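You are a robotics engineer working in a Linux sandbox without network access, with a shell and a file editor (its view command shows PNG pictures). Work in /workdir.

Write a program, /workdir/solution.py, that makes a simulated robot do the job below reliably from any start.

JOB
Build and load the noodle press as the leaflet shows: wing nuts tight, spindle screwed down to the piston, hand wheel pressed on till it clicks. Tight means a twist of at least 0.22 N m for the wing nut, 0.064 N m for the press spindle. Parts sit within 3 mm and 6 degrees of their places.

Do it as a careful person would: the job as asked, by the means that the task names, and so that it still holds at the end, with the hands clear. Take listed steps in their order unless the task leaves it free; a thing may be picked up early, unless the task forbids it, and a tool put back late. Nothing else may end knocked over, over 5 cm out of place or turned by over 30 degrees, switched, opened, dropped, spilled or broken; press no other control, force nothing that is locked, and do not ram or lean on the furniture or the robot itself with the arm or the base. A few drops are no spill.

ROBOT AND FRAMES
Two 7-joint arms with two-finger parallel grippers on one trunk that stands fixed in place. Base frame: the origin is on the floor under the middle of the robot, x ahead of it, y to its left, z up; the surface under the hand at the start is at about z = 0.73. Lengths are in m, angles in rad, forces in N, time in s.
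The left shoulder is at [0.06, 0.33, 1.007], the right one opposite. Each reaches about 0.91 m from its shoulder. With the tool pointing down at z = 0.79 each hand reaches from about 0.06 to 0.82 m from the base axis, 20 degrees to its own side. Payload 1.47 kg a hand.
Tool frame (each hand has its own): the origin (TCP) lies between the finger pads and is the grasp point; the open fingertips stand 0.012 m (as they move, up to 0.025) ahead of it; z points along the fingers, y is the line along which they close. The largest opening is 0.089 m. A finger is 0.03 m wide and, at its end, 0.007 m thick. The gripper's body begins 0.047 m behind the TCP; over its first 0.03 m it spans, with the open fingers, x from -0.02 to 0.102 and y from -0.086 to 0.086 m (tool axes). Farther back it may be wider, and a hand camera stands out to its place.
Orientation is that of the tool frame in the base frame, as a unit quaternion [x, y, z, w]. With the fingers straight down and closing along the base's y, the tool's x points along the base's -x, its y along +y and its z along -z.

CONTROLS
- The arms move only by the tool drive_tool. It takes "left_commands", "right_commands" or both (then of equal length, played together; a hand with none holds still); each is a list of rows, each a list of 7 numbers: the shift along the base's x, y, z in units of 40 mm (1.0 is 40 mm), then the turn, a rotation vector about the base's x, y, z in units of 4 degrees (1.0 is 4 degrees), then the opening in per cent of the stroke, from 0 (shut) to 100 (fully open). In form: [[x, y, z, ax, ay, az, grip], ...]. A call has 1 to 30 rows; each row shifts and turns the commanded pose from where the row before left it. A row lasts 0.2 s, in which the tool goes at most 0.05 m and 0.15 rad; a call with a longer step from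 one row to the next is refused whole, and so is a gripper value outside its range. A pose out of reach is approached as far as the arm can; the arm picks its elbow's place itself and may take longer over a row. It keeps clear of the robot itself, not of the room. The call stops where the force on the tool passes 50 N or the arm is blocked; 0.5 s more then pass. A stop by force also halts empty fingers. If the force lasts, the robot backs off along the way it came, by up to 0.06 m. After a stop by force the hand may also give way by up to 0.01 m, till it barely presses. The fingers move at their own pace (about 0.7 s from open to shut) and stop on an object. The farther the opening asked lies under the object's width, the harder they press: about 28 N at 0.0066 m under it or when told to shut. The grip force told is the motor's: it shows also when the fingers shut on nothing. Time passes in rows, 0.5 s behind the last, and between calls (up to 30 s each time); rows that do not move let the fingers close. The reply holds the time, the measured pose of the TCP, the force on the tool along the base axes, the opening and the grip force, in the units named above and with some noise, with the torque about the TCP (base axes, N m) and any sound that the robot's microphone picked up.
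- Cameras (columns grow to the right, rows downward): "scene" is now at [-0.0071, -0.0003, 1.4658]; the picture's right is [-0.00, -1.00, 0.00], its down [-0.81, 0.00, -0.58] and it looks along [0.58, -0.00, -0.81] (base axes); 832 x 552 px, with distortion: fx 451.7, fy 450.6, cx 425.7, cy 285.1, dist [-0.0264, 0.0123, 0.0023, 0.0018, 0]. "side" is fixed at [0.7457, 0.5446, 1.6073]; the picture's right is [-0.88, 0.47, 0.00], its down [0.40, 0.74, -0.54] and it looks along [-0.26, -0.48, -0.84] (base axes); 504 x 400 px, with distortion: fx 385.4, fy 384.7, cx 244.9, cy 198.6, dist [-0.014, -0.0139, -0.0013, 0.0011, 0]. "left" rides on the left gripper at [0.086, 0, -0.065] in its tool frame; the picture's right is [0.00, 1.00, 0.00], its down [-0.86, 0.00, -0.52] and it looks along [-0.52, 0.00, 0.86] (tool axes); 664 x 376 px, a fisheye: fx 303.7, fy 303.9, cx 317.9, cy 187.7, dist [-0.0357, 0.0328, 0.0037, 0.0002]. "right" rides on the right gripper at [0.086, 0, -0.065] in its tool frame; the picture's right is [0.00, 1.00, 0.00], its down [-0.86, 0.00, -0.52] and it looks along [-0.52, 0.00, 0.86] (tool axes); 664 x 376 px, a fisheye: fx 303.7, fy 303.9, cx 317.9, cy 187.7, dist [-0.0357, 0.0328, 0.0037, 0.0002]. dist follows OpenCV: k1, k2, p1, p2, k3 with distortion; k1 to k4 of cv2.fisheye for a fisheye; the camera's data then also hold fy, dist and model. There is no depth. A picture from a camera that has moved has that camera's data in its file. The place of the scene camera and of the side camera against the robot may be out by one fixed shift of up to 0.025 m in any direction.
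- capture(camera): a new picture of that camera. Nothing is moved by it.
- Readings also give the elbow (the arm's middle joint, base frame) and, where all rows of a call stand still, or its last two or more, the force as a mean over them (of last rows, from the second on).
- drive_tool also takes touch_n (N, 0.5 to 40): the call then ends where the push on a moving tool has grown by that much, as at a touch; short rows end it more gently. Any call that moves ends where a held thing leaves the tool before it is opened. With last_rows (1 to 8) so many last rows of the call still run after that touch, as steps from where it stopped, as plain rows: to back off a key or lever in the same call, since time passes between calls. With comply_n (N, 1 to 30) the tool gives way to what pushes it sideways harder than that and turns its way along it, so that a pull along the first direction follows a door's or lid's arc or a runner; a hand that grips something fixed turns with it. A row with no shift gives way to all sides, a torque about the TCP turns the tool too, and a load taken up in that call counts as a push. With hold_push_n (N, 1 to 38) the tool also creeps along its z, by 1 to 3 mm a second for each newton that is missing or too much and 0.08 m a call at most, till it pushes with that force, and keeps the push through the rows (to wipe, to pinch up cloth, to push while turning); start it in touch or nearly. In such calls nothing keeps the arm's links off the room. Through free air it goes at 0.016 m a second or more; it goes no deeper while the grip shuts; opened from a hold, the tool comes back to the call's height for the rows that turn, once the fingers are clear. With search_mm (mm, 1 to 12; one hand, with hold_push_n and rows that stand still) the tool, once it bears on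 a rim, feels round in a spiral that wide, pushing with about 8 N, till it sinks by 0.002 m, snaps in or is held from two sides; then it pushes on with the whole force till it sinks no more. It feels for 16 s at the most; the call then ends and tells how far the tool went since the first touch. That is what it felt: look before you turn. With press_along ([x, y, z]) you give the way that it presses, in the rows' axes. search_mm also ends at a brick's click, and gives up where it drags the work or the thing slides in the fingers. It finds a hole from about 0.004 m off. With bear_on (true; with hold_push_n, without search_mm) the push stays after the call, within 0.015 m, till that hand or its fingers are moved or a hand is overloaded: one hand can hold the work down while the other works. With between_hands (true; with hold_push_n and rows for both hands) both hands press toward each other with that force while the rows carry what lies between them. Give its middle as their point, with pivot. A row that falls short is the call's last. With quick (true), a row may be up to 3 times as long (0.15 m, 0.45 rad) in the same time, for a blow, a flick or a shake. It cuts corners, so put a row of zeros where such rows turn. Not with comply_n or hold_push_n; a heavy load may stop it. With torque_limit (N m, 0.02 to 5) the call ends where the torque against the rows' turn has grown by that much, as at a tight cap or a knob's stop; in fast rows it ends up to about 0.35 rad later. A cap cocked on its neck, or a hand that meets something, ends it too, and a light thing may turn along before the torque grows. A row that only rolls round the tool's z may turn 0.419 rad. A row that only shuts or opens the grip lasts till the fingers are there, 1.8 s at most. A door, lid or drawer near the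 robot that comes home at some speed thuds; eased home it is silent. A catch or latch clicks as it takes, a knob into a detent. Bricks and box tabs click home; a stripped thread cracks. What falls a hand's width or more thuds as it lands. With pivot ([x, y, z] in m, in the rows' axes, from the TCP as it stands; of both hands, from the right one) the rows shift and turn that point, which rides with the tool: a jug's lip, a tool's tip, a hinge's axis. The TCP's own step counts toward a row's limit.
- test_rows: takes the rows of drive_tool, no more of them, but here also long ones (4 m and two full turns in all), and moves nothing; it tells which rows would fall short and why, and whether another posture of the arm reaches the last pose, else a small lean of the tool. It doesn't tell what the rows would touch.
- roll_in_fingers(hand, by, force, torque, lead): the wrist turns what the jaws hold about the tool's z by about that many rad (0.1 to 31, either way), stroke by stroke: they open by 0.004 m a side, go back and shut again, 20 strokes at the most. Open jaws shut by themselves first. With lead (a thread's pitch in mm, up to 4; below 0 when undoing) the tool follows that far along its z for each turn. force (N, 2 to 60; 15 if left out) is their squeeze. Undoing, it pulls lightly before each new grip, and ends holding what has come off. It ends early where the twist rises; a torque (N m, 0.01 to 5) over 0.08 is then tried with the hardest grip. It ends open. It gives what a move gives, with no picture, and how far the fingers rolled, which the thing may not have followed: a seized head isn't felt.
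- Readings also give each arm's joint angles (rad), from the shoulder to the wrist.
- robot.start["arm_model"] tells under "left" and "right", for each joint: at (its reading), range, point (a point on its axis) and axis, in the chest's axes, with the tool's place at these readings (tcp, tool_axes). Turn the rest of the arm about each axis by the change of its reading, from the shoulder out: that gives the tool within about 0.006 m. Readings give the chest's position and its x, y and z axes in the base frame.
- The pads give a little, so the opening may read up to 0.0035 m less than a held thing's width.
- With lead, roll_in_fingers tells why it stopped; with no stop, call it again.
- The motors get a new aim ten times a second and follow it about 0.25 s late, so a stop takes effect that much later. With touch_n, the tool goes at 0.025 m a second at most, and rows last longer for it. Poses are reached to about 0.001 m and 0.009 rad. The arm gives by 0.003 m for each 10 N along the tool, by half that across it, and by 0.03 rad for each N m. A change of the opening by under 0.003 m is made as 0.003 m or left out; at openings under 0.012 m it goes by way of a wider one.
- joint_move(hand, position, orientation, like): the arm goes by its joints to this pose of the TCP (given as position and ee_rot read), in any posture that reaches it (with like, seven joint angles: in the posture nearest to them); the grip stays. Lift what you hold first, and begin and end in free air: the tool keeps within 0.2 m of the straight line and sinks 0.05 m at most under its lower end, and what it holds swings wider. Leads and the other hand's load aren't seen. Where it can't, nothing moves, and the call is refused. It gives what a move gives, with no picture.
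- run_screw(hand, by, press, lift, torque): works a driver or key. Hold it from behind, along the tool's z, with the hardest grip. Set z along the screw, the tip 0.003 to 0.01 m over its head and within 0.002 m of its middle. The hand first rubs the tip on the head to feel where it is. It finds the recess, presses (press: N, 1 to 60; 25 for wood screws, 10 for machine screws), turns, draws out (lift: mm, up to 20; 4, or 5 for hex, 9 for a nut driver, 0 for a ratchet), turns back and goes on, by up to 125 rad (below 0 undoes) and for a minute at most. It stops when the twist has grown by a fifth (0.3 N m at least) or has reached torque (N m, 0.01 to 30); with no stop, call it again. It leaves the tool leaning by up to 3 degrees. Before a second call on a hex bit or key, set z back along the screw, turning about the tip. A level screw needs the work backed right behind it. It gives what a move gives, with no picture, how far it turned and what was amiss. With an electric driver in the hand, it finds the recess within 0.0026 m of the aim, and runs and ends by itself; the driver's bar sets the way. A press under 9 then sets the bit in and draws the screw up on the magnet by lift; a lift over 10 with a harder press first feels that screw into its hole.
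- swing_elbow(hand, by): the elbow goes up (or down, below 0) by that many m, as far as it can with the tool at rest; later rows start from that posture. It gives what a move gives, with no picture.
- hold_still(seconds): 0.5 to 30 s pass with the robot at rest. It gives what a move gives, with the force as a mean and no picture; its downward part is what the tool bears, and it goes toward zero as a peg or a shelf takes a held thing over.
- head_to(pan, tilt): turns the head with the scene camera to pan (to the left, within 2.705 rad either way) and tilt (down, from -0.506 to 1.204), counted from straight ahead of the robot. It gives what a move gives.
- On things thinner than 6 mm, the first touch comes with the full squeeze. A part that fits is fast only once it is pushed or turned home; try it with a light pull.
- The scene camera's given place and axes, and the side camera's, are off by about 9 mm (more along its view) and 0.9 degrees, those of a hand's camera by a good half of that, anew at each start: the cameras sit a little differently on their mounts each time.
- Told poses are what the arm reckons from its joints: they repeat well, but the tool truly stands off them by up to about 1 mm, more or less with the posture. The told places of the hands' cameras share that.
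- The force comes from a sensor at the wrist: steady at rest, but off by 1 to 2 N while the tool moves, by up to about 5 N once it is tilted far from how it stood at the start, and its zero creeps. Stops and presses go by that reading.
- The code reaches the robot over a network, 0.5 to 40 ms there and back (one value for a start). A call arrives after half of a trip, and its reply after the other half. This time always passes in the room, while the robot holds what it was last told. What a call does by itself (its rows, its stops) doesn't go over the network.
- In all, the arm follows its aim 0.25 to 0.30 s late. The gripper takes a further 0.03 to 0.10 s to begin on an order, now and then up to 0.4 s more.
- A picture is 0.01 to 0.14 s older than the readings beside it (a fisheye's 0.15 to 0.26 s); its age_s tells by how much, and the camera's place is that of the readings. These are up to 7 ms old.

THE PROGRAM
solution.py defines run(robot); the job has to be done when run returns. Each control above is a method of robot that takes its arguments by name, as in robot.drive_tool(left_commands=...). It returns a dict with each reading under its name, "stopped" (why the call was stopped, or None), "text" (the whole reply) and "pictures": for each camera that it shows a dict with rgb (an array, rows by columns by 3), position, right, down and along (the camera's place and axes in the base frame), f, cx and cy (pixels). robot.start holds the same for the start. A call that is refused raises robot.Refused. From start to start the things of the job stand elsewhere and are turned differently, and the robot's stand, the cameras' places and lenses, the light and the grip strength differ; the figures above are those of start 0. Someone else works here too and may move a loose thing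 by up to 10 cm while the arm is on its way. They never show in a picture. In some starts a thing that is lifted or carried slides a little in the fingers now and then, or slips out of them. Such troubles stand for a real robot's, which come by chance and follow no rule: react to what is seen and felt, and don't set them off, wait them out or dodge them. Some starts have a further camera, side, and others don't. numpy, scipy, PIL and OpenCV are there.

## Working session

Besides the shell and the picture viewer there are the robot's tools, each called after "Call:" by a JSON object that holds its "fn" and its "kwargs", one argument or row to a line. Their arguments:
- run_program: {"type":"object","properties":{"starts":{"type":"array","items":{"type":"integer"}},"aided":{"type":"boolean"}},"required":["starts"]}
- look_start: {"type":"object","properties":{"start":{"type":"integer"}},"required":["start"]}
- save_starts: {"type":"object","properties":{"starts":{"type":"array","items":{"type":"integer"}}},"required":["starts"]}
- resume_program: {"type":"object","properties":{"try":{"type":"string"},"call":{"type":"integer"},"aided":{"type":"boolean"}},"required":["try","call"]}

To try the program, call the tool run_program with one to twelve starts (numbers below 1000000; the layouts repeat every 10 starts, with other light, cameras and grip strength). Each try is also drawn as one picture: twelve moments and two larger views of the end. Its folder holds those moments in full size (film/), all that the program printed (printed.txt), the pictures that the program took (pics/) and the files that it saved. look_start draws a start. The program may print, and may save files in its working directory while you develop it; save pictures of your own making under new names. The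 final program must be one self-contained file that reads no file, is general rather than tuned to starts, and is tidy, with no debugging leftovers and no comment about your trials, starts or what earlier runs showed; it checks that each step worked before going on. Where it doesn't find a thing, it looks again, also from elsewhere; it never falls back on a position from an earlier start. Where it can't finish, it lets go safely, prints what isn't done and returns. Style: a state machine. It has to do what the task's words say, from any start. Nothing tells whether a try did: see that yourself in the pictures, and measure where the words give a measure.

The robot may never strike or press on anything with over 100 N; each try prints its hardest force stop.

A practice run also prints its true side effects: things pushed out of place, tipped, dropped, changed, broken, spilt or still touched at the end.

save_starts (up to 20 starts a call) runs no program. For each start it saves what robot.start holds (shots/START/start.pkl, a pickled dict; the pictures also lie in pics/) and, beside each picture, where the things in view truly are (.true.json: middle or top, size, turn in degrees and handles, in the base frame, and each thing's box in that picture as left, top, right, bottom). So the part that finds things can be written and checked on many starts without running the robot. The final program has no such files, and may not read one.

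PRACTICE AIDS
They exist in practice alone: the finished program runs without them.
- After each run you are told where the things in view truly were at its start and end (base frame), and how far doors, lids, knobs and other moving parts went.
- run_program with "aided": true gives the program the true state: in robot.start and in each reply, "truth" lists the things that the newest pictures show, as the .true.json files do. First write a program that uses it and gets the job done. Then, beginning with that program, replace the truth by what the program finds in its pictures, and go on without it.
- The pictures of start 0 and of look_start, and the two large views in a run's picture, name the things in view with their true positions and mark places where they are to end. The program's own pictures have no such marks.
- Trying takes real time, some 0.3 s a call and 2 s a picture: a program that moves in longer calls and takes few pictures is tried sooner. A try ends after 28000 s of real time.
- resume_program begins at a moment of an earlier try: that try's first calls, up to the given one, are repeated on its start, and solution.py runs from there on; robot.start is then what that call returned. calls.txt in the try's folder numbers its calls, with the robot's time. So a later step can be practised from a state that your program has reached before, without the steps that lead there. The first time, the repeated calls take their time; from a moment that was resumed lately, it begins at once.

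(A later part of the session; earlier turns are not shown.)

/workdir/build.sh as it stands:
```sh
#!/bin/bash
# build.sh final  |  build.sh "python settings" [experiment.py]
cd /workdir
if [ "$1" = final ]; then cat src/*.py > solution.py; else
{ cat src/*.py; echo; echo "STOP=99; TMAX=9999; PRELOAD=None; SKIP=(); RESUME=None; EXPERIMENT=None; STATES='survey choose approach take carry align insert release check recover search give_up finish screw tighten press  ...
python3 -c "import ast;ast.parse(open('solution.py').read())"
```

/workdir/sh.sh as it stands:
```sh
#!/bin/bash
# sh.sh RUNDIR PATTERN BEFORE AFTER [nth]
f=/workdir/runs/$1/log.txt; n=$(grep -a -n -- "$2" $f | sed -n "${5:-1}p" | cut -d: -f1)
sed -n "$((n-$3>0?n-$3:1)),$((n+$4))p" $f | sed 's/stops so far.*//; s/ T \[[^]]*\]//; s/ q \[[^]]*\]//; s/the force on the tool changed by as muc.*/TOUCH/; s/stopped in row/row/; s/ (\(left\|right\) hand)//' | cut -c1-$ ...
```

```bash
cd /workdir && ./sh.sh 029_start68 'PLAN wing nut S right' 0 62; cat ov.py | head -30
```

```text
  PLAN wing nut S right cost 2.1 (1.7 0.1 0.3) w 0.018 lean -15/-0 tip [7. 0. 5.] drop 0.0 | sw15 r-6 s0.613 b0.82 | sw15 r-98 s0.226 b0.59 cpu 0.1
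approach [16] wing nut #617
  #618 t1251  r n3  [0.5326, -0.0219, 0.9666] F [-0.72, 0.02, 0.5] w 0.0401 0.1 
  #619 t1257  r n29  [0.7803, -0.4498, 0.8279] F [-0.71, -0.05, 0.55] w 0.0401 0.0 
  #620 capture
    fit wing nut 0.56 d [ 0.46 -0.34  0.  ] rot [0.   0.   0.11] at [0.799, -0.4546, 0.73]
take [16] wing nut #620
  #621 t1259  r n5  [0.7877, -0.4515, 0.8042] F [-0.7, 0.06, 0.78] w 0.0401 0.0 
  #622 t1261  r n11 {'touch_n': 3.5} [0.7985, -0.4548, 0.7595] F [-0.9, 0.0, 0.6] w 0.0401 0.0 
  #623 t1263  r n4  [0.7985, -0.4547, 0.7597] F [-0.84, -0.11, 0.71] w 0.0401 0.0 
  #624 capture
    fit wing nut 0.50 d [-0.11  0.02  0.  ] rot [0.   0.   0.11] at [0.7989, -0.4546, 0.73]
  #625 t1264  r n3  [0.7985, -0.4547, 0.7596] F [-0.82, -0.1, 0.69] w 0.018 27.9 
  #626 capture
    inhand wing nut 0.0015 0.63 d [-0.92  0.13  0.75] rot [ 0.   -3.69 -0.  ]
carry [16] wing nut #626
  #627 t1266  r n8  [0.7987, -0.4548, 0.7946] F [-0.86, 0.12, 0.2] w 0.018 27.9 
  #628 t1268  r n29  [0.7978, -0.4547, 0.8906] F [-0.9, 0.0, 0.5] w 0.0 21.6 row 5: the held thing left the tool; the comma
  TROUBLE row 5: the held thing left the tool; the commanded pose is now the measured one
PRINT wing nut: row 5: the held thing left the tool; the commanded pose is now the measured one
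recover [16] wing nut #628
  #629 t1269  r n3  [0.7977, -0.4547, 0.8903] F [-0.75, 0.14, 0.52] w 0.0 21.5 
  #630 t1270  r n3  [0.7977, -0.4547, 0.8902] F [-0.73, 0.13, 0.58] w 0.0401 0.1 
  #631 t1272  r n7  [0.7854, -0.4517, 0.9388] F [-1.1, -0.3, 0.4] w 0.0401 0.1 
  #632 t1273 swing_elbow r n0 {'hand': 'right', 'by': 0.4} [0.7855, -0.4516, 0.9391] F [-0.6, 0.0, 0.4] w 0.0401 0.1  right hand out of reach, approached as far as the arm can: row 1
search [16] wing nut #632
  #633 t1279  r n26  [0.7036, -0.491, 0.9806] F [-0.87, 0.24, 0.54] w 0.0888 0.0 
  #634 capture
  #635 t1283  r n14  [0.7139, -0.4986, 0.9808] F [-0.71, 0.17, 0.53] w 0.0888 0.1 
  #636 capture
  #637 t1286  r n14  [0.7193, -0.4714, 0.9804] F [-0.76, -0.01, 0.41] w 0.0888 0.0 
  #638 capture
  #639 t1289  r n14  [0.7262, -0.433, 0.9809] F [-0.79, 0.18, 0.62] w 0.0888 0.1 
  #640 capture
  #641 t1293  r n14  [0.7309, -0.407, 0.9808] F [-0.61, 0.03, 0.37] w 0.0888 0.1 
  #642 capture
  #643 t1296  r n14  [0.7194, -0.4096, 0.9805] F [-0.8, 0.14, 0.58] w 0.0888 0.0 
  #644 capture
    fit wing nut 0.00 d [ 2.36 -2.73  0.  ] rot [  0.     0.   -12.83] at [0.8004, -0.4578, 0.73]
    fit wing nut 0.00 d [ 5.33  2.49 -1.65] rot [ -3.94  15.94 -12.17] at [0.8034, -0.4526, 0.7284]
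  found [('wing nut', '', [0.789, -0.509, 0.737], 127)] cpu 7.0
choose [16] wing nut #644
  PLAN wing nut D right cost 2.1 (2.1 0.0 0.0) w 0 lean 160/40 tip [ -4. -15.  -1.] drop 0.0 | sw20 r55 s0.604 b0.80 | sw20 r58 s0.619 b0.83 cpu 16.8
approach [16] wing nut #644
  #645 t1321  r n3  [0.7194, -0.4096, 0.9805] F [-0.93, 0.16, 0.59] w 0.0 22.8 
  #646 t1326  r n20  [0.7698, -0.486, 0.8464] F [-0.72, 0.09, 0.39] w 0.0 22.6 
  #647 capture
    fit wing nut 0.67 d [ 0.07 -1.23 -0.55] rot [ 0.35  1.01 -0.04] at [0.791, -0.5015, 0.743]
drag [16] wing nut #647
  #648 t1328  r n8  [0.7874, -0.5043, 0.7797] F [-0.51, 0.15, 0.33] w 0.0 22.5 
  #649 t1331  r n16 {'touch_n': 2.5} [0.7872, -0.5044, 0.7748] F [-0.8, 0.0, 1.2] w 0.0 22.8 row 11: the force on the tool changed by as mu
  #650 t1334  r n13 {'hold_push_n': 3.5, 'press_along': [-0.0, -0.0, -1.0]} [0.7933, -0.5422, 0.761] F [-1.1, -0.2, 0.4] w 0.0 22.1 
  #651 t1337  r n12  [0.784, -0.5306, 0.8273] F [-0.93, 0.03, 0.35] w 0.0 23.1 
search [16] wing nut #651
  #652 t1343  r n30  [0.7055, -0.5416, 0.9766] F [-0.6, 0.1, 0.6] w 0.0888 0.0 
  #653 t1345  r n6  [0.7025, -0.5421, 0.9804] F [-0.75, 0.15, 0.51] w 0.0888 0.1 
  #654 capture
  #655 t1348  r n14  [0.7005, -0.5465, 0.9801] F [-0.7, 0.08, 0.58] w 0.0888 0.1 
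  #656 capture
  #657 t1352  r n15  [0.7072, -0.5208, 0.9808] F [-0.6, -0.05, 0.52] w 0.0888 0.1 
  #658 capture
  #659 t1356  r n15  [0.7163, -0.4833, 0.9804] F [-0.54, 0.12, 0.4] w 0.0888 0.1 
  #660 capture
# ov.py run n1 n2 ... : overlays ; no n -> list
exec(open('/workdir/vis.py').read())
run=sys.argv[1]; Ls=looks(run)
if len(sys.argv)==2: print([(n,L['state'],L['kind']) for n,L in Ls.items() if L['state']!='survey'])
else:
    ns=[int(a) for a in sys.argv[2:] if a.isdigit()]; raw='raw' in sys.argv
    sheet([overlay(Ls[n],[] if raw else None,2 if len(ns)==1 else 1) for n in ns],2 if len(ns)>1 else 1)
```

```bash
cd /workdir && export OMP_NUM_THREADS=1 OPENBLAS_NUM_THREADS=1 && ./build.sh final && python3 ov.py 029_start68 620 638 647 656 raw; cat vis.py | head -40; ls -t tmp/*.png | head -2
```

```text
import glob,pickle,json,time,sys
from PIL import Image
exec(''.join(open(f).read() for f in sorted(glob.glob('/workdir/src/*.py'))))
def mkview(c,mount=np.eye(4)):
    h=c['cam']; r=c['read']
    return View(c,frame(r[h+'_position'],Rotation.from_quat(r[h+'_ee_rot']).as_matrix()),r[h+'_width'],mount)
def crop(view,shape,pose,size=330,others=(),held=False,minhalf=0,more=()):
    px=view.project(carry(pose,shape.skin)); c=(px.min(0)+px.max(0))/2; half=max(minhalf,(px.max(0)-px.min(0)).max()/2*1.2+4)
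    s=size/2/half; M=np.array([[-s,0,size/2+s*c[0]],[0,-s,size/2+s*c[1]]])
    im=cv2.warpAffine((255*(view.rgb/255)**0.75).astype(np.uint8),M,(size,size),flags=cv2.INTER_CUBIC)
    for (sh,po,he),col in zip([(shape,pose,held)]+list(more),[(0,255,255),(255,0,255),(0,255,0)]*9):
        e=Edges(view,sh,po,others,0,he)
        for p in e.pixels@M[:,:2].T+M[:,2]: cv2.circle(im,(int(p[0]*16),int(p[1]*16)),14,col,-1,cv2.LINE_AA,4)
    return im
def sheet(ims,n,f='/workdir/tmp/a.png'):
    ims=list(ims)
    while len(ims)%n: ims.append(ims[0]*0)
    Image.fromarray(np.vstack([np.hstack(ims[k:k+n]) for k in range(0,len(ims),n)])).save(f)
def label(im,t):
    cv2.putText(im,t,(3,14),cv2.FONT_HERSHEY_SIMPLEX,0.45,(255,255,255),3); cv2.putText(im,t,(3,14),cv2.FONT_HERSHEY_SIMPLEX,0.45,(200,0,0),1); return im
TN={'noodle press base':'base','noodle bowl':'bowl','bamboo sieve':'sieve','ring yoke':'yoke','press bridge':'bridge','red seal':'seal','brass barrel':'barrel','rice dough':'dough','wooden piston':'piston'}
def truth(i):
    T={}
    for f in glob.glob(f'/workdir/shots/{i}/pics/*.true.json'):
        for t in json.load(open(f))['things']: T[(t['name'],tuple(t['centre']))]=t
    return [(TN.get(t['name'],t['name']),standing(*t['centre'][:2],t['foot_top_z'][0],t['yaw'])) for t in T.values()]
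def survey(i):
    M=pickle.load(open('/workdir/tmp/mounts.pkl','rb'))
    return [mkview(c,M[i,c['cam']]) for c in pickle.load(open(f'/workdir/runs/005_start{i}/pics.pkl','rb'))[1:]]
def looks(run):
    d=pickle.load(open(f'/workdir/runs/{run}/dev.pkl','rb')); out={}
    fs=[f for f in sorted(glob.glob(f'/workdir/runs/{run}/pics/*.json'),key=lambda f:int(f.split('/')[-1].split('_')[0])) if 'true' not in f and f.endswith(('left.json','right.json'))]
    fs=[f for f in fs if not f.split('/')[-1].startswith('000_')][-len(d['looks']):]
    for L,f in zip(d['looks'],fs): L['file']=f; L['pic']=json.load(open(f)); out[L['n']]=L
    return out
def lever(k,arm):
    r=pickle.load(open(f'/workdir/shots/{k}/start.pkl','rb')); p=r['pictures'][arm]
    return frame((np.array(p['position'])-r[arm+'_position'])@camera_axes(p))
@functools.cache
def wood_of(folder,arm):
tmp/a.png
tmp/b.png
```

View /workdir/tmp/a.png

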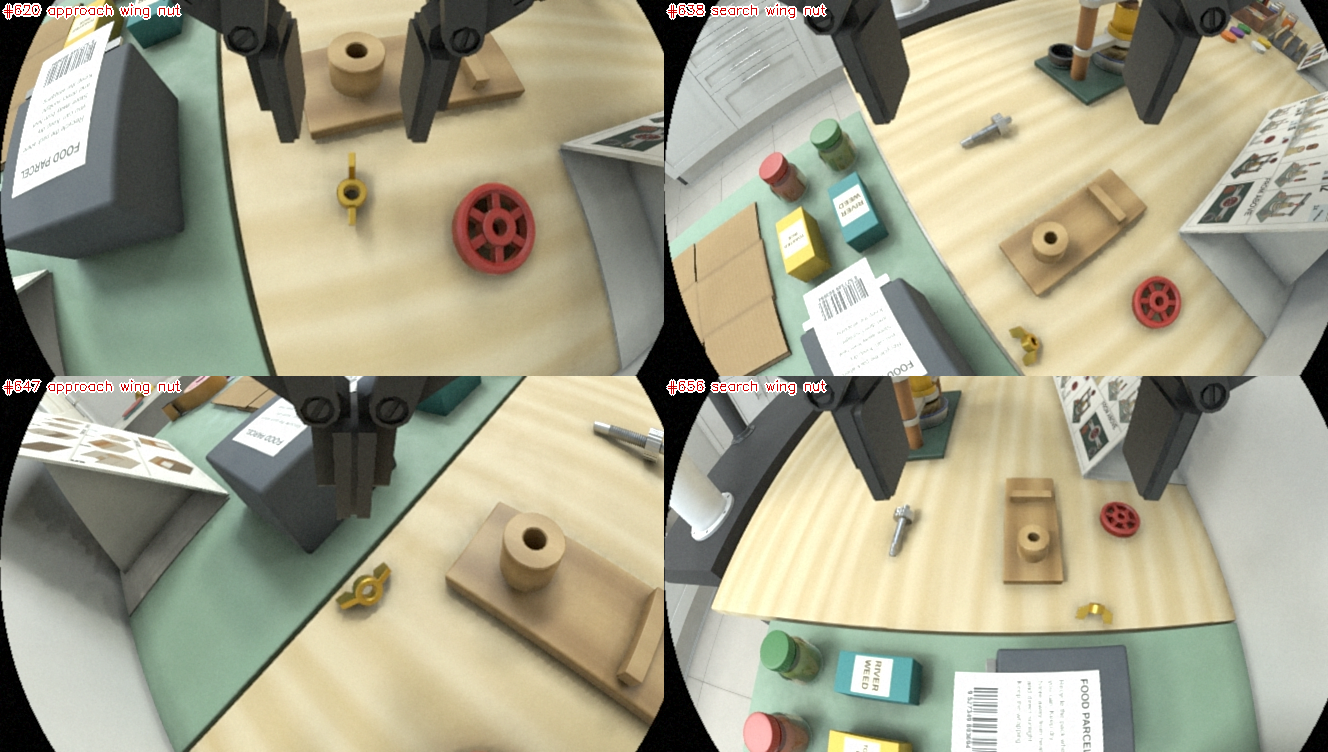

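```bash
cd /workdir && export OMP_NUM_THREADS=1 OPENBLAS_NUM_THREADS=1 && python3 ov.py 029_start66 352 355 364 368 raw; ./sh.sh 029_start66 '^drag' 0 4;  ./sh.sh 029_start66 '#372 capture' 0 6; grep -a '^358\|^ *358' runs/029_start66/calls.txt | cut -c1-300
```

```text
drag [11] piston #355
  #356 t759  l n8  [0.6525, 0.0451, 0.7882] F [-0.21, 0.36, 0.29] w 0.0 22.1 
  #357 t761  l n16 {'touch_n': 2.5} [0.6529, 0.0449, 0.7869] F [-0.2, 0.0, 0.4] w 0.0 22.8 row 6: TOUCH
  #358 t764  l n14 {'hold_push_n': 3.5, 'press_along': [-0.0, -0.0, -1.0]} [0.6751, 0.0533, 0.7866] F [-0.3, 0.5, 0.5] w 0.0 22.4 row 10: the force on the tool passed its limit  
  #359 t766  l n10  [0.6916, 0.0608, 0.8383] F [-0.35, 0.23, -0.15] w 0.0 22.5  
  #372 capture
    fit piston 0.09 d [ 1.42 -1.21 -0.36] rot [ 3.01 -0.02  2.58] at [0.654, 0.0504, 0.7427]
    fit piston 0.09 d [ 1.09 -1.47 -0.17] rot [ 3.07 -0.11  3.66] at [0.6537, 0.0501, 0.7429]
  found [('piston', '', [0.67, 0.038, 0.745], 91)] cpu 7.0
choose [11] piston #372
  PLAN piston F left cost 5.8 (1.5 2.1 2.2) w 0.033 lean 45/-0 tip [ 5.  0. 11.] drop 0.01 | sw46 r-69 s0.576 b0.93 | sw45 r91 s0.519 b0.93 cpu 4.2
approach [11] piston #372
358 763.5 s drive_tool
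```

View /workdir/tmp/a.png

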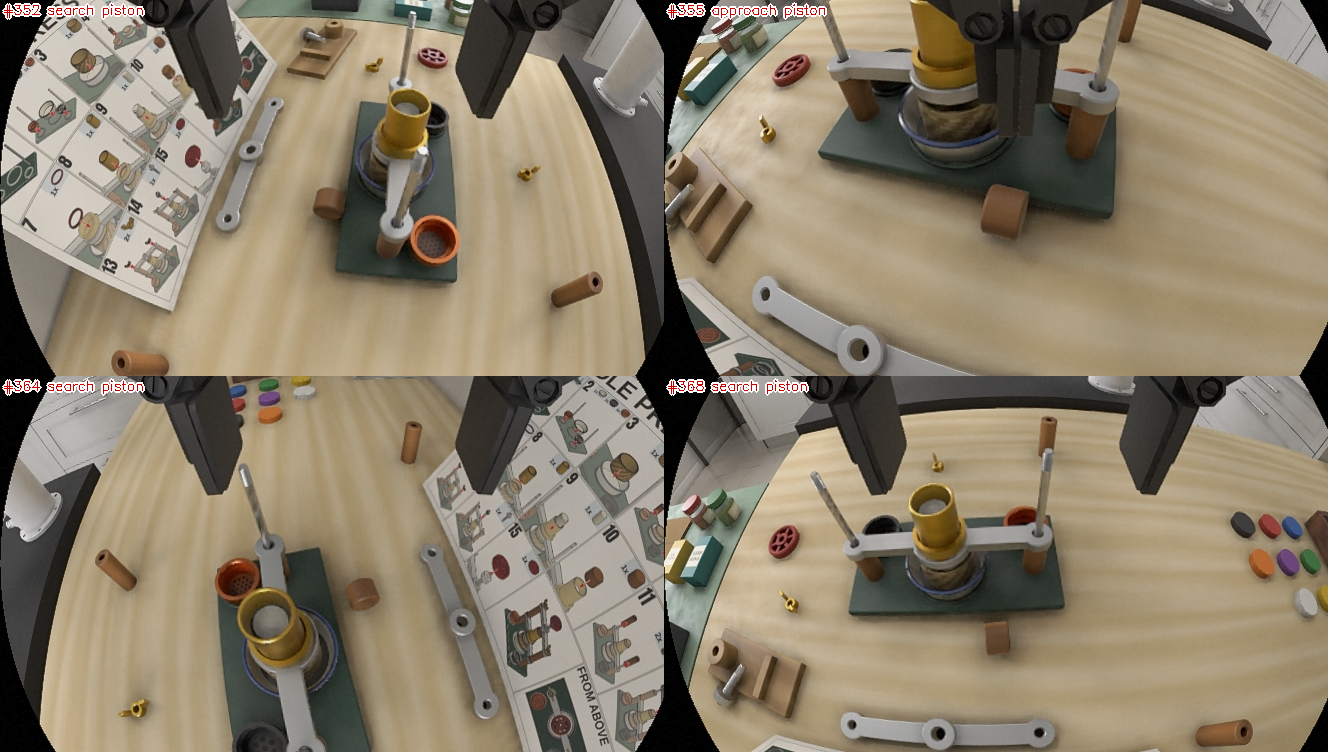

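```bash
cd /workdir && for a in "64 1" "66 1" "67 1" "68 1" "68 2"; do set -- $a; echo "== $a"; W=170 ./sh.sh 029_start$1 'TROUBLE the hand met' 8 0 $2;  W=170 ./sh.sh 029_start$1 'TROUBLE the hand met' 0 40 $2 | grep -a -A0 'found\|PLAN' ; done
```

```text
== 64 1
approach [17] spindle #575
  #576 t1182  r n3  [0.3697, -0.1048, 0.9673] F [0.81, -0.13, 0.95] w 0.05 0.1 
  #577 t1188  r n24  [0.7856, -0.3114, 0.8256] F [0.72, -0.18, 1.0] w 0.05 0.1 
  #578 capture
    fit spindle 0.53 d [ 0.67  0.97 -1.91] rot [ 3.41 -1.51  1.43] at [0.8479, -0.2348, 0.7335]
take [17] spindle #578
  #579 t1189  r n6  [0.7962, -0.3084, 0.7964] F [0.71, -0.05, 1.15] w 0.05 0.1 
  #580 t1192  r n10 {'touch_n': 3.5} [0.8146, -0.2928, 0.7648] F [0.6, -0.1, 1.6] w 0.05 0.1 row 10: the force on the tool changed by as mu
  TROUBLE the hand met something on its way to the part
  found [('spindle', '', [0.83, -0.269, 0.741], 80)] cpu 0.6
--
  PLAN spindle P right cost 1.9 (0.8 0.5 0.6) w 0.028 lean -53/-0 tip [ 0.  0. 52.] drop 0.0 | sw31 r-110 s0.586 b0.65 | sw52 r101 s0.389 b0.98 cpu 0.2
== 66 1
  #48 t133 joint_move r n0 {'hand': 'right', 'position': [0.3, -0.5, 1.1], 'like': [-0.6162969373960713, -0.6, 0.0, 2.2, 0.0, 1.55, -0.09269816179777246], 'orientation': 
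  #49 t134  l n3  [0.2999, 0.5, 1.1002] F [0.06, -0.2, 0.17] w 0.0276 0.0 
  #50 t139  l n20  [0.5432, 0.2547, 0.8395] F [0.14, 0.02, 0.02] w 0.0276 0.1 
  #51 capture
    fit bowl 0.74 d [0.35 0.7  0.  ] rot [0. 0. 0.] at [0.5436, 0.1948, 0.73]
take [0] bowl #51
  #52 t140  l n5  [0.5432, 0.2498, 0.8154] F [0.2, 0.14, 0.07] w 0.0276 0.1 
  #53 t143  l n11 {'touch_n': 3.5} [0.5439, 0.2436, 0.7867] F [0.0, -0.1, 1.5] w 0.0276 0.1 row 9: TOUCH
  TROUBLE the hand met something on its way to the part
  found [('bowl', '', [0.574, 0.257, 0.744], 0)] cpu 1.1
--
  PLAN bowl F left cost 0.7 (0.7 0.0 0.0) w 0.006 lean -0/12 tip [  0. -40.  16.] drop 0.0 | sw12 r4 s0.440 b0.77 | sw12 r-67 s0.464 b0.64 cpu 0.1
== 67 1
approach [6] yoke #184
  #185 t423  l n3  [0.534, -0.0485, 0.8413] F [0.3, -0.15, -0.11] w 0.034 0.1 
  #186 t430  l n30  [0.689, 0.1034, 0.8287] F [0.28, -0.18, -0.04] w 0.0428 0.1 
  #187 capture
    fit yoke 0.59 d [0.26 0.17 0.  ] rot [ 0.    0.   -0.07] at [0.6877, 0.0575, 0.73]
take [6] yoke #187
  #188 t431  l n5  [0.6892, 0.1039, 0.8031] F [0.19, -0.22, -0.01] w 0.0428 0.1 
  #189 t434  l n10 {'touch_n': 3.5} [0.6899, 0.1037, 0.7657] F [-0.4, 0.2, 1.6] w 0.0428 0.0 row 10: TOUCH
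  TROUBLE the hand met something on its way to the part
  found [('yoke', '', [0.703, 0.107, 0.736], 0)] cpu 1.8
--
  PLAN yoke F left cost 1.9 (1.3 0.0 0.6) w 0.021 lean -0/-0 tip [-47.   0.   3.] drop 0.01 | sw0 r-77 s0.592 b0.93 | sw0 r-60 s0.480 b0.86 cpu 0.1
== 68 1
  #225 t474  r n3  [0.2852, -0.1761, 0.98] F [-0.61, -0.1, 0.35] w 0.0468 0.1 
  #226 t481  r n30  [0.341, -0.1615, 0.8682] F [-1.3, -0.2, 0.2] w 0.0468 0.0 
  #227 t483  r n8  [0.3471, -0.1603, 0.8284] F [-0.35, -0.04, 0.17] w 0.0468 0.0 
  #228 capture
    fit short pillar 0.73 d [-1.02  2.58 -4.26] rot [2.86 1.9  0.06] at [0.3403, -0.1462, 0.7384]
take [5] short pillar #228
  #229 t485  r n5  [0.3456, -0.156, 0.7987] F [-0.74, -0.33, 0.32] w 0.0468 0.1 
  #230 t488  r n11 {'touch_n': 3.5} [0.3394, -0.1468, 0.7571] F [-0.8, -0.3, 1.6] w 0.0468 0.1 row 11: the force on the tool changed by as mu
  TROUBLE the hand met something on its way to the part
  found [('short pillar', '', [0.328, -0.128, 0.742], 89)] cpu 0.4
--
  PLAN short pillar F right cost 1.8 (0.2 0.6 1.1) w 0.0246 lean 45/-0 tip [ 0.  0. 27.] drop 0.006 | sw44 r-123 s0.330 b0.91 | sw45 r-67 s0.456 b0.96 cpu 1.1
== 68 2
  #246 t515  r n3  [0.2786, -0.1103, 0.9798] F [-0.44, 0.06, 0.42] w 0.0473 0.1 
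  #247 t522  r n30  [0.287, -0.0793, 0.8853] F [-0.7, 0.4, 0.3] w 0.0473 0.1 
  #248 t525  r n15  [0.2894, -0.0694, 0.8096] F [-0.41, 0.16, 0.27] w 0.0473 0.0 
  #249 capture
    fit short pillar 0.63 d [ 0.91 -0.93 -3.74] rot [0.99 0.61 0.71] at [0.3424, -0.15, 0.7373]
take [5] short pillar #249
  #250 t527  r n5  [0.2998, -0.0867, 0.7902] F [-0.53, 0.14, 0.42] w 0.0473 0.0 
  #251 t530  r n11 {'touch_n': 3.5} [0.3163, -0.1124, 0.7575] F [-0.4, 0.4, 1.5] w 0.0473 0.0 row 11: the force on the tool changed by as mu
  TROUBLE the hand met something on its way to the part
  found [('short pillar', '', [0.328, -0.128, 0.741], 89)] cpu 0.4
--
  PLAN short pillar F right cost 2.2 (0.4 0.4 1.4) w 0.0246 lean -53/-0 tip [ 0.  0. 33.] drop 0.006 | sw36 r60 s0.315 b0.86 | sw52 r115 s0.468 b0.98 cpu 1.4
```

```bash
cd /workdir && cat src/50_find.py; sed -n '/^class Edges/,$p' src/30_view.py
```

```text
# ---------------------------------------------------------------- finding things

CHART_STEP = 0.0015
WORK_AREA = ((0.19, 0.96), (-0.54, 0.54))
STANDING, LYING, ANY_WAY = (0, 0), (75, 105), (0, 180)


class Chart:
    """Where the views agree on edges in level planes over an area, and the circles that these edges form."""

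    def __init__(self, views, area):
        self.views, self.area = views, area
        self.xs, self.ys = (np.arange(*span, CHART_STEP) for span in area)
        self.planes = {}

    def plane(self, height):
        """Each edge as a complex number: its clearness, at twice the angle of its normal."""
        level = round(height / 0.002)
        if level not in self.planes:
            self.planes[level] = np.vstack([self.strip(self.xs[first:first + 120], level * 0.002)
                                            for first in range(0, len(self.xs), 120)])
        return self.planes[level]

    def strip(self, xs, height):
        points = grid(xs, self.ys, [height]).reshape(len(xs), len(self.ys), 3).astype(np.float32)
        total, weights = 0, 0.05
        for view in self.views:
            pixels = view.project(points)
            flat = sampled(view.smooth, pixels)
            dx, dy = (cv2.Sobel(flat, cv2.CV_32F, *order, scale=1 / 8) for order in ((0, 1), (1, 0)))
            xx, xy, yy = (np.einsum("ijk,ijk->ij", a, b) for a, b in ((dx, dx), (dx, dy), (dy, dy)))
            noise = (0.025 * (flat.sum(2) / 3 + 40)) ** 2
            weight = view.covers(pixels) * view.nearness(points, 0.25)
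            total, weights = total + weight * (xx - yy + 2j * xy) / (xx + yy + 3 * noise), weights + weight
        return total / weights

    def circles(self, tube, floor, count):
        """The likeliest places of the tube's top face."""
        plane = self.plane(floor + tube.high)
        span = int(tube.outer / CHART_STEP) + 3
        offsets = (np.arange(-span, span + 1)[:, None] + 1j * np.arange(-span, span + 1)) * CHART_STEP
        band = sum(np.exp(-0.5 * ((abs(offsets) - r) / (0.5 * CHART_STEP)) ** 2) for r in (tube.outer, tube.inner) if r)
        kernel = band / band.sum() * np.exp(2j * np.angle(offsets))
        response = sum(cv2.filter2D(part(plane), -1, part(kernel)) for part in (np.real, np.imag))
        peaks = np.argwhere(response == cv2.dilate(response, np.ones((9, 9))))
        peaks = peaks[np.argsort(-response[tuple(peaks.T)])[:count]]
        return [np.array([self.xs[i], self.ys[j], floor]) for i, j in peaks]

    def headings(self, shape, place):
        """The shape with its first solid at the place, turned so that its top edges fit best."""
        poses = [standing(*place, yaw) @ frame(-shape.solids[0].centre) for yaw in np.arange(0, 360, 1.0)]
        edges = shape.fixed_edges[(shape.fixed_edges[:, 5] == 0) & (abs(shape.fixed_edges[:, 2] - EYE) < 0.003)]
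        plane = self.plane(place[2] + EYE)

        def likeness(pose):
            i, j = np.round((carry(pose, edges[:, :3])[:, :2] - (self.xs[0], self.ys[0])) / CHART_STEP).astype(int).T
            tangents = edges[:, 3:] @ pose[:2, :3].T @ (1, 1j)
            return -np.real(plane[i.clip(0, len(self.xs) - 1), j.clip(0, len(self.ys) - 1)] * tangents.conj() ** 2).sum()

        return max(poses, key=likeness)


def best_views(views, thing, count=6):
    points = thing.skin[::17]
    seeing = [view for view in views if view.covers(view.project(points)).mean() > 0.15]
    return sorted(seeing, key=lambda view: np.linalg.norm(view.eye - thing.middle))[:count]


def colour_match(thing, views, others=()):
    """How well the thing's main colour is shown where it is thought to be, from 0 to 1."""
    shape, colour = thing.shape, thing.shape.solids[0].colour
    points = thing.skin[shape.colours == colour]
    points = points[::1 + len(points) // 400]
    shown = []
    for view in views:
        pixels = view.project(points)
        seen = view.covers(pixels)
        for blocker in (thing, *others):
            seen[seen] = ~blocker.shape.hides(blocker.pose, points[seen], view.eye)
        shown.extend(view.tint(sampled(view.smooth, pixels)[seen]))
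    return float(likeness(np.median(shown, 0), colour)) if len(shown) > 5 else 0.0


def lines(ring, cup, view):
    """Whether the view shows the ring's colour rather than the cup's where the ring should lie in it."""
    points = ring.skin[ring.shape.skin[:, 2] > ring.shape.high[2] - 0.0005]
    pixels = view.project(points)
    tints = view.tint(sampled(view.smooth, pixels)[view.covers(pixels) & ~cup.shape.hides(cup.pose, points, view.eye)])
    own, other = (likeness(tints, thing.shape.solids[0].colour) for thing in (ring, cup))
    return len(tints) > 10 and (own > other).mean() > 0.38


class Tinge:
    """Where the views show one colour that the known things do not account for."""

    def __init__(self, views, colour, known):
        def alike(solid):
            return likeness(np.array(TINTS[solid.colour][0]), colour) > 0.1

        self.views = views
        self.maps = [as_bytes(likeness(view.tint(view.smooth), colour) * open_sky, open_sky)
                     for view in views for open_sky in [view.open_sky * (1 - view.outline(known, alike))]]

    def at(self, points):
        points, total = np.float32(points), np.tile(np.float32((0, 0.03)), (len(points), 1))
        for view, shown in zip(self.views, self.maps):
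            total += view.nearness(points, 0.3)[:, None] * sampled(shown, view.project(points)) / 255
        return (total[:, 0] / total[:, 1]) ** 2

    def spots(self, area, count):
        """The middles of the clearest small patches of the colour."""
        axes = [np.arange(*span, 0.004) for span in area] + [TABLE + np.array([0.01, 0.025, 0.04])]
        points = grid(*axes).reshape(*map(len, axes), 3)
        tinge = self.at(points.reshape(-1, 3)).reshape(points.shape[:3])
        contrast = cv2.GaussianBlur(tinge, (0, 0), 1.5) - 1.5 * cv2.GaussianBlur(tinge, (0, 0), 8)
        best = contrast.max(2)
        peaks = 1 + np.argwhere((best == cv2.dilate(best, np.ones((11, 11))))[1:-1, 1:-1])
        return [points[i, j, 0] for i, j in peaks[np.argsort(-best[tuple(peaks.T)])[:count]]]

    def pose_near(self, shape, spot, tilts):
        """The pose near the spot, tilted about so far, in which the shape is filled with the colour and the air around it is not."""
        span, step, upright = shape.radius + 0.03, 0.002, tilts == STANDING
        axes = [np.arange(c - span, c + span, step) for c in spot[:2]] + [np.arange(TABLE - step, TABLE + 0.08, step)]
        volume = self.at(grid(*axes)).reshape(*map(len, axes))
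        inside, around = (RANDOM.permutation(points)[:80] - shape.middle for points in (shape.skin, shape.halo))
        probes, signs = np.vstack([0.85 * inside, around]), np.r_[np.ones(len(inside)), -0.6 * np.ones(len(around))]
        free = np.array([0, 0, 1.0]) if upright else np.ones(3)
        turns = Rotation.from_euler("ZYZ", RANDOM.uniform((0, tilts[0], 0), (360, tilts[1], 360), (4000, 3)), degrees=True)
        places = spot + shape.radius / 3 * noise(4000, 3)
        for spread in (0.005, 0.003, 0.002, 0.001, 0.0):
            points = np.float32(probes) @ np.float32(turns.inv().as_matrix())
            resting = TABLE - points[:, :len(inside), 2].min(1) / 0.85
            places[:, 2] = TABLE + shape.middle[2] if upright else np.maximum(places[:, 2], resting)
            points += (places - [axis[0] for axis in axes])[:, None]
            cells = [(points[..., k] / step + 0.5).astype(np.int16).clip(0, len(axes[k]) - 1) for k in range(3)]
            scores = volume[tuple(cells)] @ signs
            leaders = np.argsort(-scores)[:60]
            kin = np.repeat(leaders, 25)
            turns = Rotation.from_rotvec(spread / shape.radius * 1.5 * free * noise(len(kin), 3)) * turns[kin]
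            places = places[kin] + spread * noise(len(kin), 3)
        return frame(places[0], turns[0].as_matrix()) @ frame(-shape.middle)


def fitted(thing, views, known, reach, freedoms=None, least_colour=0.0):
    """The thing at the pose near its own that the views bear out best, with a score for edges and colour together."""
    if freedoms is None:
        freedoms = FREE if tilt_of(thing.pose) > 5 or thing.kind == "spindle" else SLIDING if thing.shape.round else ON_TABLE
    others = [other for other in known if other is not thing and other.kind != "leaflet"]
    views = best_views(views, thing)
    if not views:
        return replace(thing, score=0.0)
    pose, score = fit(thing.shape, thing.pose, views, freedoms, reach, [(other.shape, other.pose) for other in others])
    moved = replace(thing, pose=pose)
    moved.score = score * np.clip(2 * colour_match(moved, views, others), least_colour, 1) ** 0.5
    return moved


def tracked(thing, views, known, reach, freedoms=None):
    """As fitted, for a thing that is known to be about there: the hand's shadow may have changed its colour."""
    return fitted(thing, views, known, reach, freedoms, least_colour=0.6)


def plausible(thing, known):
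    """Whether the thing would rest steadily, without sharing its room with the table or with a known thing."""
    skin = thing.skin
    near = [other for other in known if np.linalg.norm(other.middle - thing.middle) < other.shape.radius + thing.shape.radius]
    borne = np.any([skin[:, 2] < TABLE + 0.0035] + [other.holds(skin, 0.0035) for other in near], 0)
    if not borne.any() or skin[:, 2].min() < TABLE - 0.004:
        return False
    steady = cv2.pointPolygonTest(cv2.convexHull(np.float32(skin[borne, :2])), skin[:, :2].mean(0), True) > -0.005
    return steady and not any(o.holds(skin, -0.0015).mean() > 0.04 or o.holds(skin, 0.001).mean() > 0.4 for o in near)


def by_rims(kind, chart, known):
    """Upright candidates, from the circles of their top faces."""
    shape = SHAPES[kind]
    floors = [TABLE, TABLE + RIB] if kind == "seal" else [TABLE]
    places = [place for floor in floors for place in chart.circles(shape.solids[0], floor, 14 if kind == "base" else 9)]
    poses = [frame(place) if shape.round else chart.headings(shape, place) for place in places]
    return [fitted(Thing(kind, pose), chart.views, known, 0.003) for pose in poses]


def tipped(thing, views, known):
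    """The best of the poses that are found by tipping a lying thing about either of its ends."""
    for height, angle in 2 * list(itertools.product((0.8, 0.3), (-0.7, -0.4, -0.15, 0.15, 0.4, 0.7))):
        level = np.cross(UP, thing.pose[:3, 2]) + 0.05 * noise(3)
        hinge = frame(carry(thing.pose, height * thing.shape.high[2] * UP))
        pose = twisted(hinge, np.r_[0, 0, 0, angle * level / np.linalg.norm(level)]) @ np.linalg.inv(hinge) @ thing.pose
        other = fitted(replace(thing, pose=pose), views, known, 0.005, FREE)
        thing = max(thing, other, key=lambda thing: thing.score + 0.1 * plausible(thing, known))
    return thing


def by_colour(kind, chart, known, tilts):
    """Candidates from patches of the thing's colour."""
    shape, views, upright = SHAPES[kind], chart.views, tilts == STANDING
    tinge = Tinge(views, shape.solids[0].colour, known)
    found = [fitted(Thing(kind, tinge.pose_near(shape, spot, tilts)), views, known, 0.005, None if upright else FREE)
             for spot in tinge.spots(chart.area, 8)]
    return found if upright else [tipped(thing, views, known) for thing in sorted(found, key=lambda thing: -thing.score)[:3]]


def find(kind, count, chart, known):
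    """Up to so many things of the kind in the chart's area, besides the known ones."""
    ways = [by_rims, *(functools.partial(by_colour, tilts=tilts) for tilts in (STANDING, LYING, ANY_WAY))]
    found = []
    for way in ways[{"wing nut": 1, "dough": 1, "spindle": 2}.get(kind, 0):]:
        for thing in sorted(way(kind, chart, known) if len(found) < count else [], key=lambda thing: -thing.score):
            if len(found) < count and thing.score > sure(kind) and plausible(thing, known + found):
                found.append(thing)
    return found


def sure(kind):
    """The score from which a thing counts as seen."""
    return {"dough": 0.25, "wing nut": 0.25, "spindle": 0.28}.get(kind, 0.36)


def find_clutter(views, known):
    """Points on the edges of things that are not part of the job: no view shows them empty, most show an edge."""
    maps = []
    for view in views:
        tint = view.tint(view.smooth)
        bare = np.maximum(likeness(tint, "table"), likeness(tint, "side table")) > 0.15
        empty = np.maximum(cv2.erode(bare.astype(np.uint8), np.ones((5, 5))), view.outline(known))
        edged = view.tensor[..., 0] + view.tensor[..., 2] > 4 * view.tensor[..., 3]
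        maps.append(np.dstack([empty, edged, np.ones_like(empty)]) * view.open_sky[..., None])
    found = []
    for height in TABLE + np.arange(0.008, 0.14, 0.004):
        points = np.float32(grid(spaced(0.28, 0.92, 0.004), spaced(-0.62, 0.62, 0.004), [height]))
        votes = np.zeros((len(points), 2), np.float32)
        for view, shown in zip(views, maps):
            if len(points):
                shown = sampled(shown, view.project(points))
                points, votes = points[shown[:, 0] < 0.5], (votes + shown[:, 1:])[shown[:, 0] < 0.5]
        found.append(points[(votes[:, 1] > 3.5) & (votes[:, 0] > 0.85 * votes[:, 1])])
    return np.vstack(found)


class Edges:
    """The visible edges of a shape in one view, each with the picture's edges that lie across it."""

    def __init__(self, view, shape, pose, others, reach, held=False):
        local = shape.edges(carry(np.linalg.inv(pose), view.eye))
        points, tangents = carry(pose, local[:, :3]), local[:, 3:] @ pose[:3, :3].T
        pixels = view.project(points)
        along = view.project(points + 1e-4 * tangents) - pixels
        scale = np.linalg.norm(view.focal) / np.sqrt(2) / np.linalg.norm(points - view.eye, axis=1)
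        length = np.linalg.norm(along, axis=1)
        seen = (length > 0.25e-4 * scale) & (view.covers(pixels) | held)
        blockers = [(shape, pose), *others] + [(finger_shape(round(1000 * view.opening)), view.tool)] * held
        for blocker, where in blockers:
            seen[seen] = ~blocker.hides(where, points[seen], view.eye - 0.03 * (view.eye - pose[:3, 3]))
        self.view, self.points, self.pixels, self.scale = view, points[seen], pixels[seen], scale[seen]
        self.normals = along[seen, ::-1] * (1, -1) / length[seen, None]
        moved = np.stack([view.project(self.points + 1e-4 * axis) - self.pixels for axis in np.eye(3)], 1)
        self.slopes = (moved * self.normals[:, None]).sum(2) / 1e-4
        self.offsets, self.weights = self.crossings(int(reach * scale.max()) + 4) if seen.any() else [np.zeros((0, 6))] * 2

    def crossings(self, span):
        """Offsets (pixels) and weights of the six clearest picture edges along each normal."""
        steps = np.arange(-span, span + 1)
        xx, xy, yy, noise = np.moveaxis(
            sampled(self.view.tensor, self.pixels[:, None] + steps[:, None] * self.normals[:, None]), 2, 0)
        nx, ny = self.normals[:, :1], self.normals[:, 1:]
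        energy = np.maximum(xx * nx * nx + 2 * xy * nx * ny + yy * ny * ny, 0)
        clarity = np.maximum(2 * energy - xx - yy, 0) / (xx + yy + 3 * noise)
        before, here, after = (np.sqrt(energy[:, k:len(steps) - 2 + k]) for k in range(3))
        weights = clarity[:, 1:-1] * ((here > before) & (here >= after))
        offsets = steps[1:-1] + np.clip(0.5 * (after - before) / np.maximum(2 * here - before - after, 1e-6), -0.5, 0.5)
        best = np.argsort(-weights, axis=1)[:, :6]
        return np.take_along_axis(offsets, best, 1), np.take_along_axis(weights, best, 1)

    def jacobian(self, origin):
        """How each edge moves across itself, in pixels, as the shape shifts and turns about the origin."""
        return np.hstack([self.slopes, np.cross(self.points - origin, self.slopes)])


def agreement(offsets, weights, moves, blur):
    return weights * np.exp(-0.5 * ((offsets - moves[..., None]) / blur) ** 2)


def aligned(jacobian, offsets, weights, start, stiffness, blurs):
    """The parameters that lay the model's edges on the picture's, by soft matching with a shrinking blur."""
    step = start
    for blur in blurs:
        match = agreement(offsets, weights, jacobian @ step, blur)
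        total = match.sum(1)
        target, trust = (match * offsets).sum(1) / (total + 1e-9), total / (total + 0.15)
        step = np.linalg.solve(jacobian.T @ (jacobian * trust[:, None]) + np.diag(stiffness), jacobian.T @ (trust * target))
    return step


ON_TABLE = np.eye(6)[[0, 1, 5]]
SLIDING = np.eye(6)[:2]
SHIFTING = np.eye(6)[:3]
UPRIGHT = np.eye(6)[[0, 1, 2, 5]]
FREE = np.eye(6)


def fit(shape, pose, views, freedoms, reach, others=(), held=False):
    """The pose, within reach of the given one, whose edges match the views best, and the share that match."""
    score, turning = 0.0, np.abs(freedoms[:, 3:]).sum(1) > 0
    for scan in (reach, 0.0015, 0.0):
        edges = [Edges(view, shape, pose, others, scan, held) for view in views]
        offsets, weights = np.vstack([e.offsets for e in edges]), np.vstack([e.weights for e in edges])
        if len(offsets) < 12:
            return pose, 0.0
        jacobian = np.vstack([e.jacobian(pose[:3, 3]) for e in edges]) @ freedoms.T
        step = np.zeros(len(freedoms))
        if scan > 0.0015:
            pitch = max(0.0007, scan / 8)
            trials = grid(*[spaced(-scan, scan, pitch)] * 2)
            few = slice(None, None, 1 + len(offsets) // 400)
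            blur = max(1.0, 0.6 * pitch * np.concatenate([e.scale for e in edges]).mean())
            trials = np.pad(trials, ((0, 0), (0, len(freedoms) - 2)))
            spread = np.where(turning, scan / shape.radius, scan) / 2
            for narrowing in (1.0, 0.5, 0.25, 0.0) if len(freedoms) > 2 else (0.0,):
                scores = agreement(offsets[few], weights[few], trials @ jacobian[few].T, blur).max(2).mean(1)
                leaders = trials[np.argsort(-scores)[:10]]
                trials = np.vstack([leaders, np.repeat(leaders, 25, 0) + narrowing * spread * noise(250, len(freedoms))])
            step = leaders[0]
        stiffness = np.where(turning, 1 / 0.1 ** 2, 1 / 0.003 ** 2)
        step = aligned(jacobian, offsets, weights, step, stiffness, [2.0] * 4 + [1.4] * 4 + [1.0] * 5 if scan else [0.9] * 5)
        pose = twisted(pose, step @ freedoms)
        score = float(agreement(offsets, weights, jacobian @ step, 1.0).max(1).mean())
    return pose, score
```

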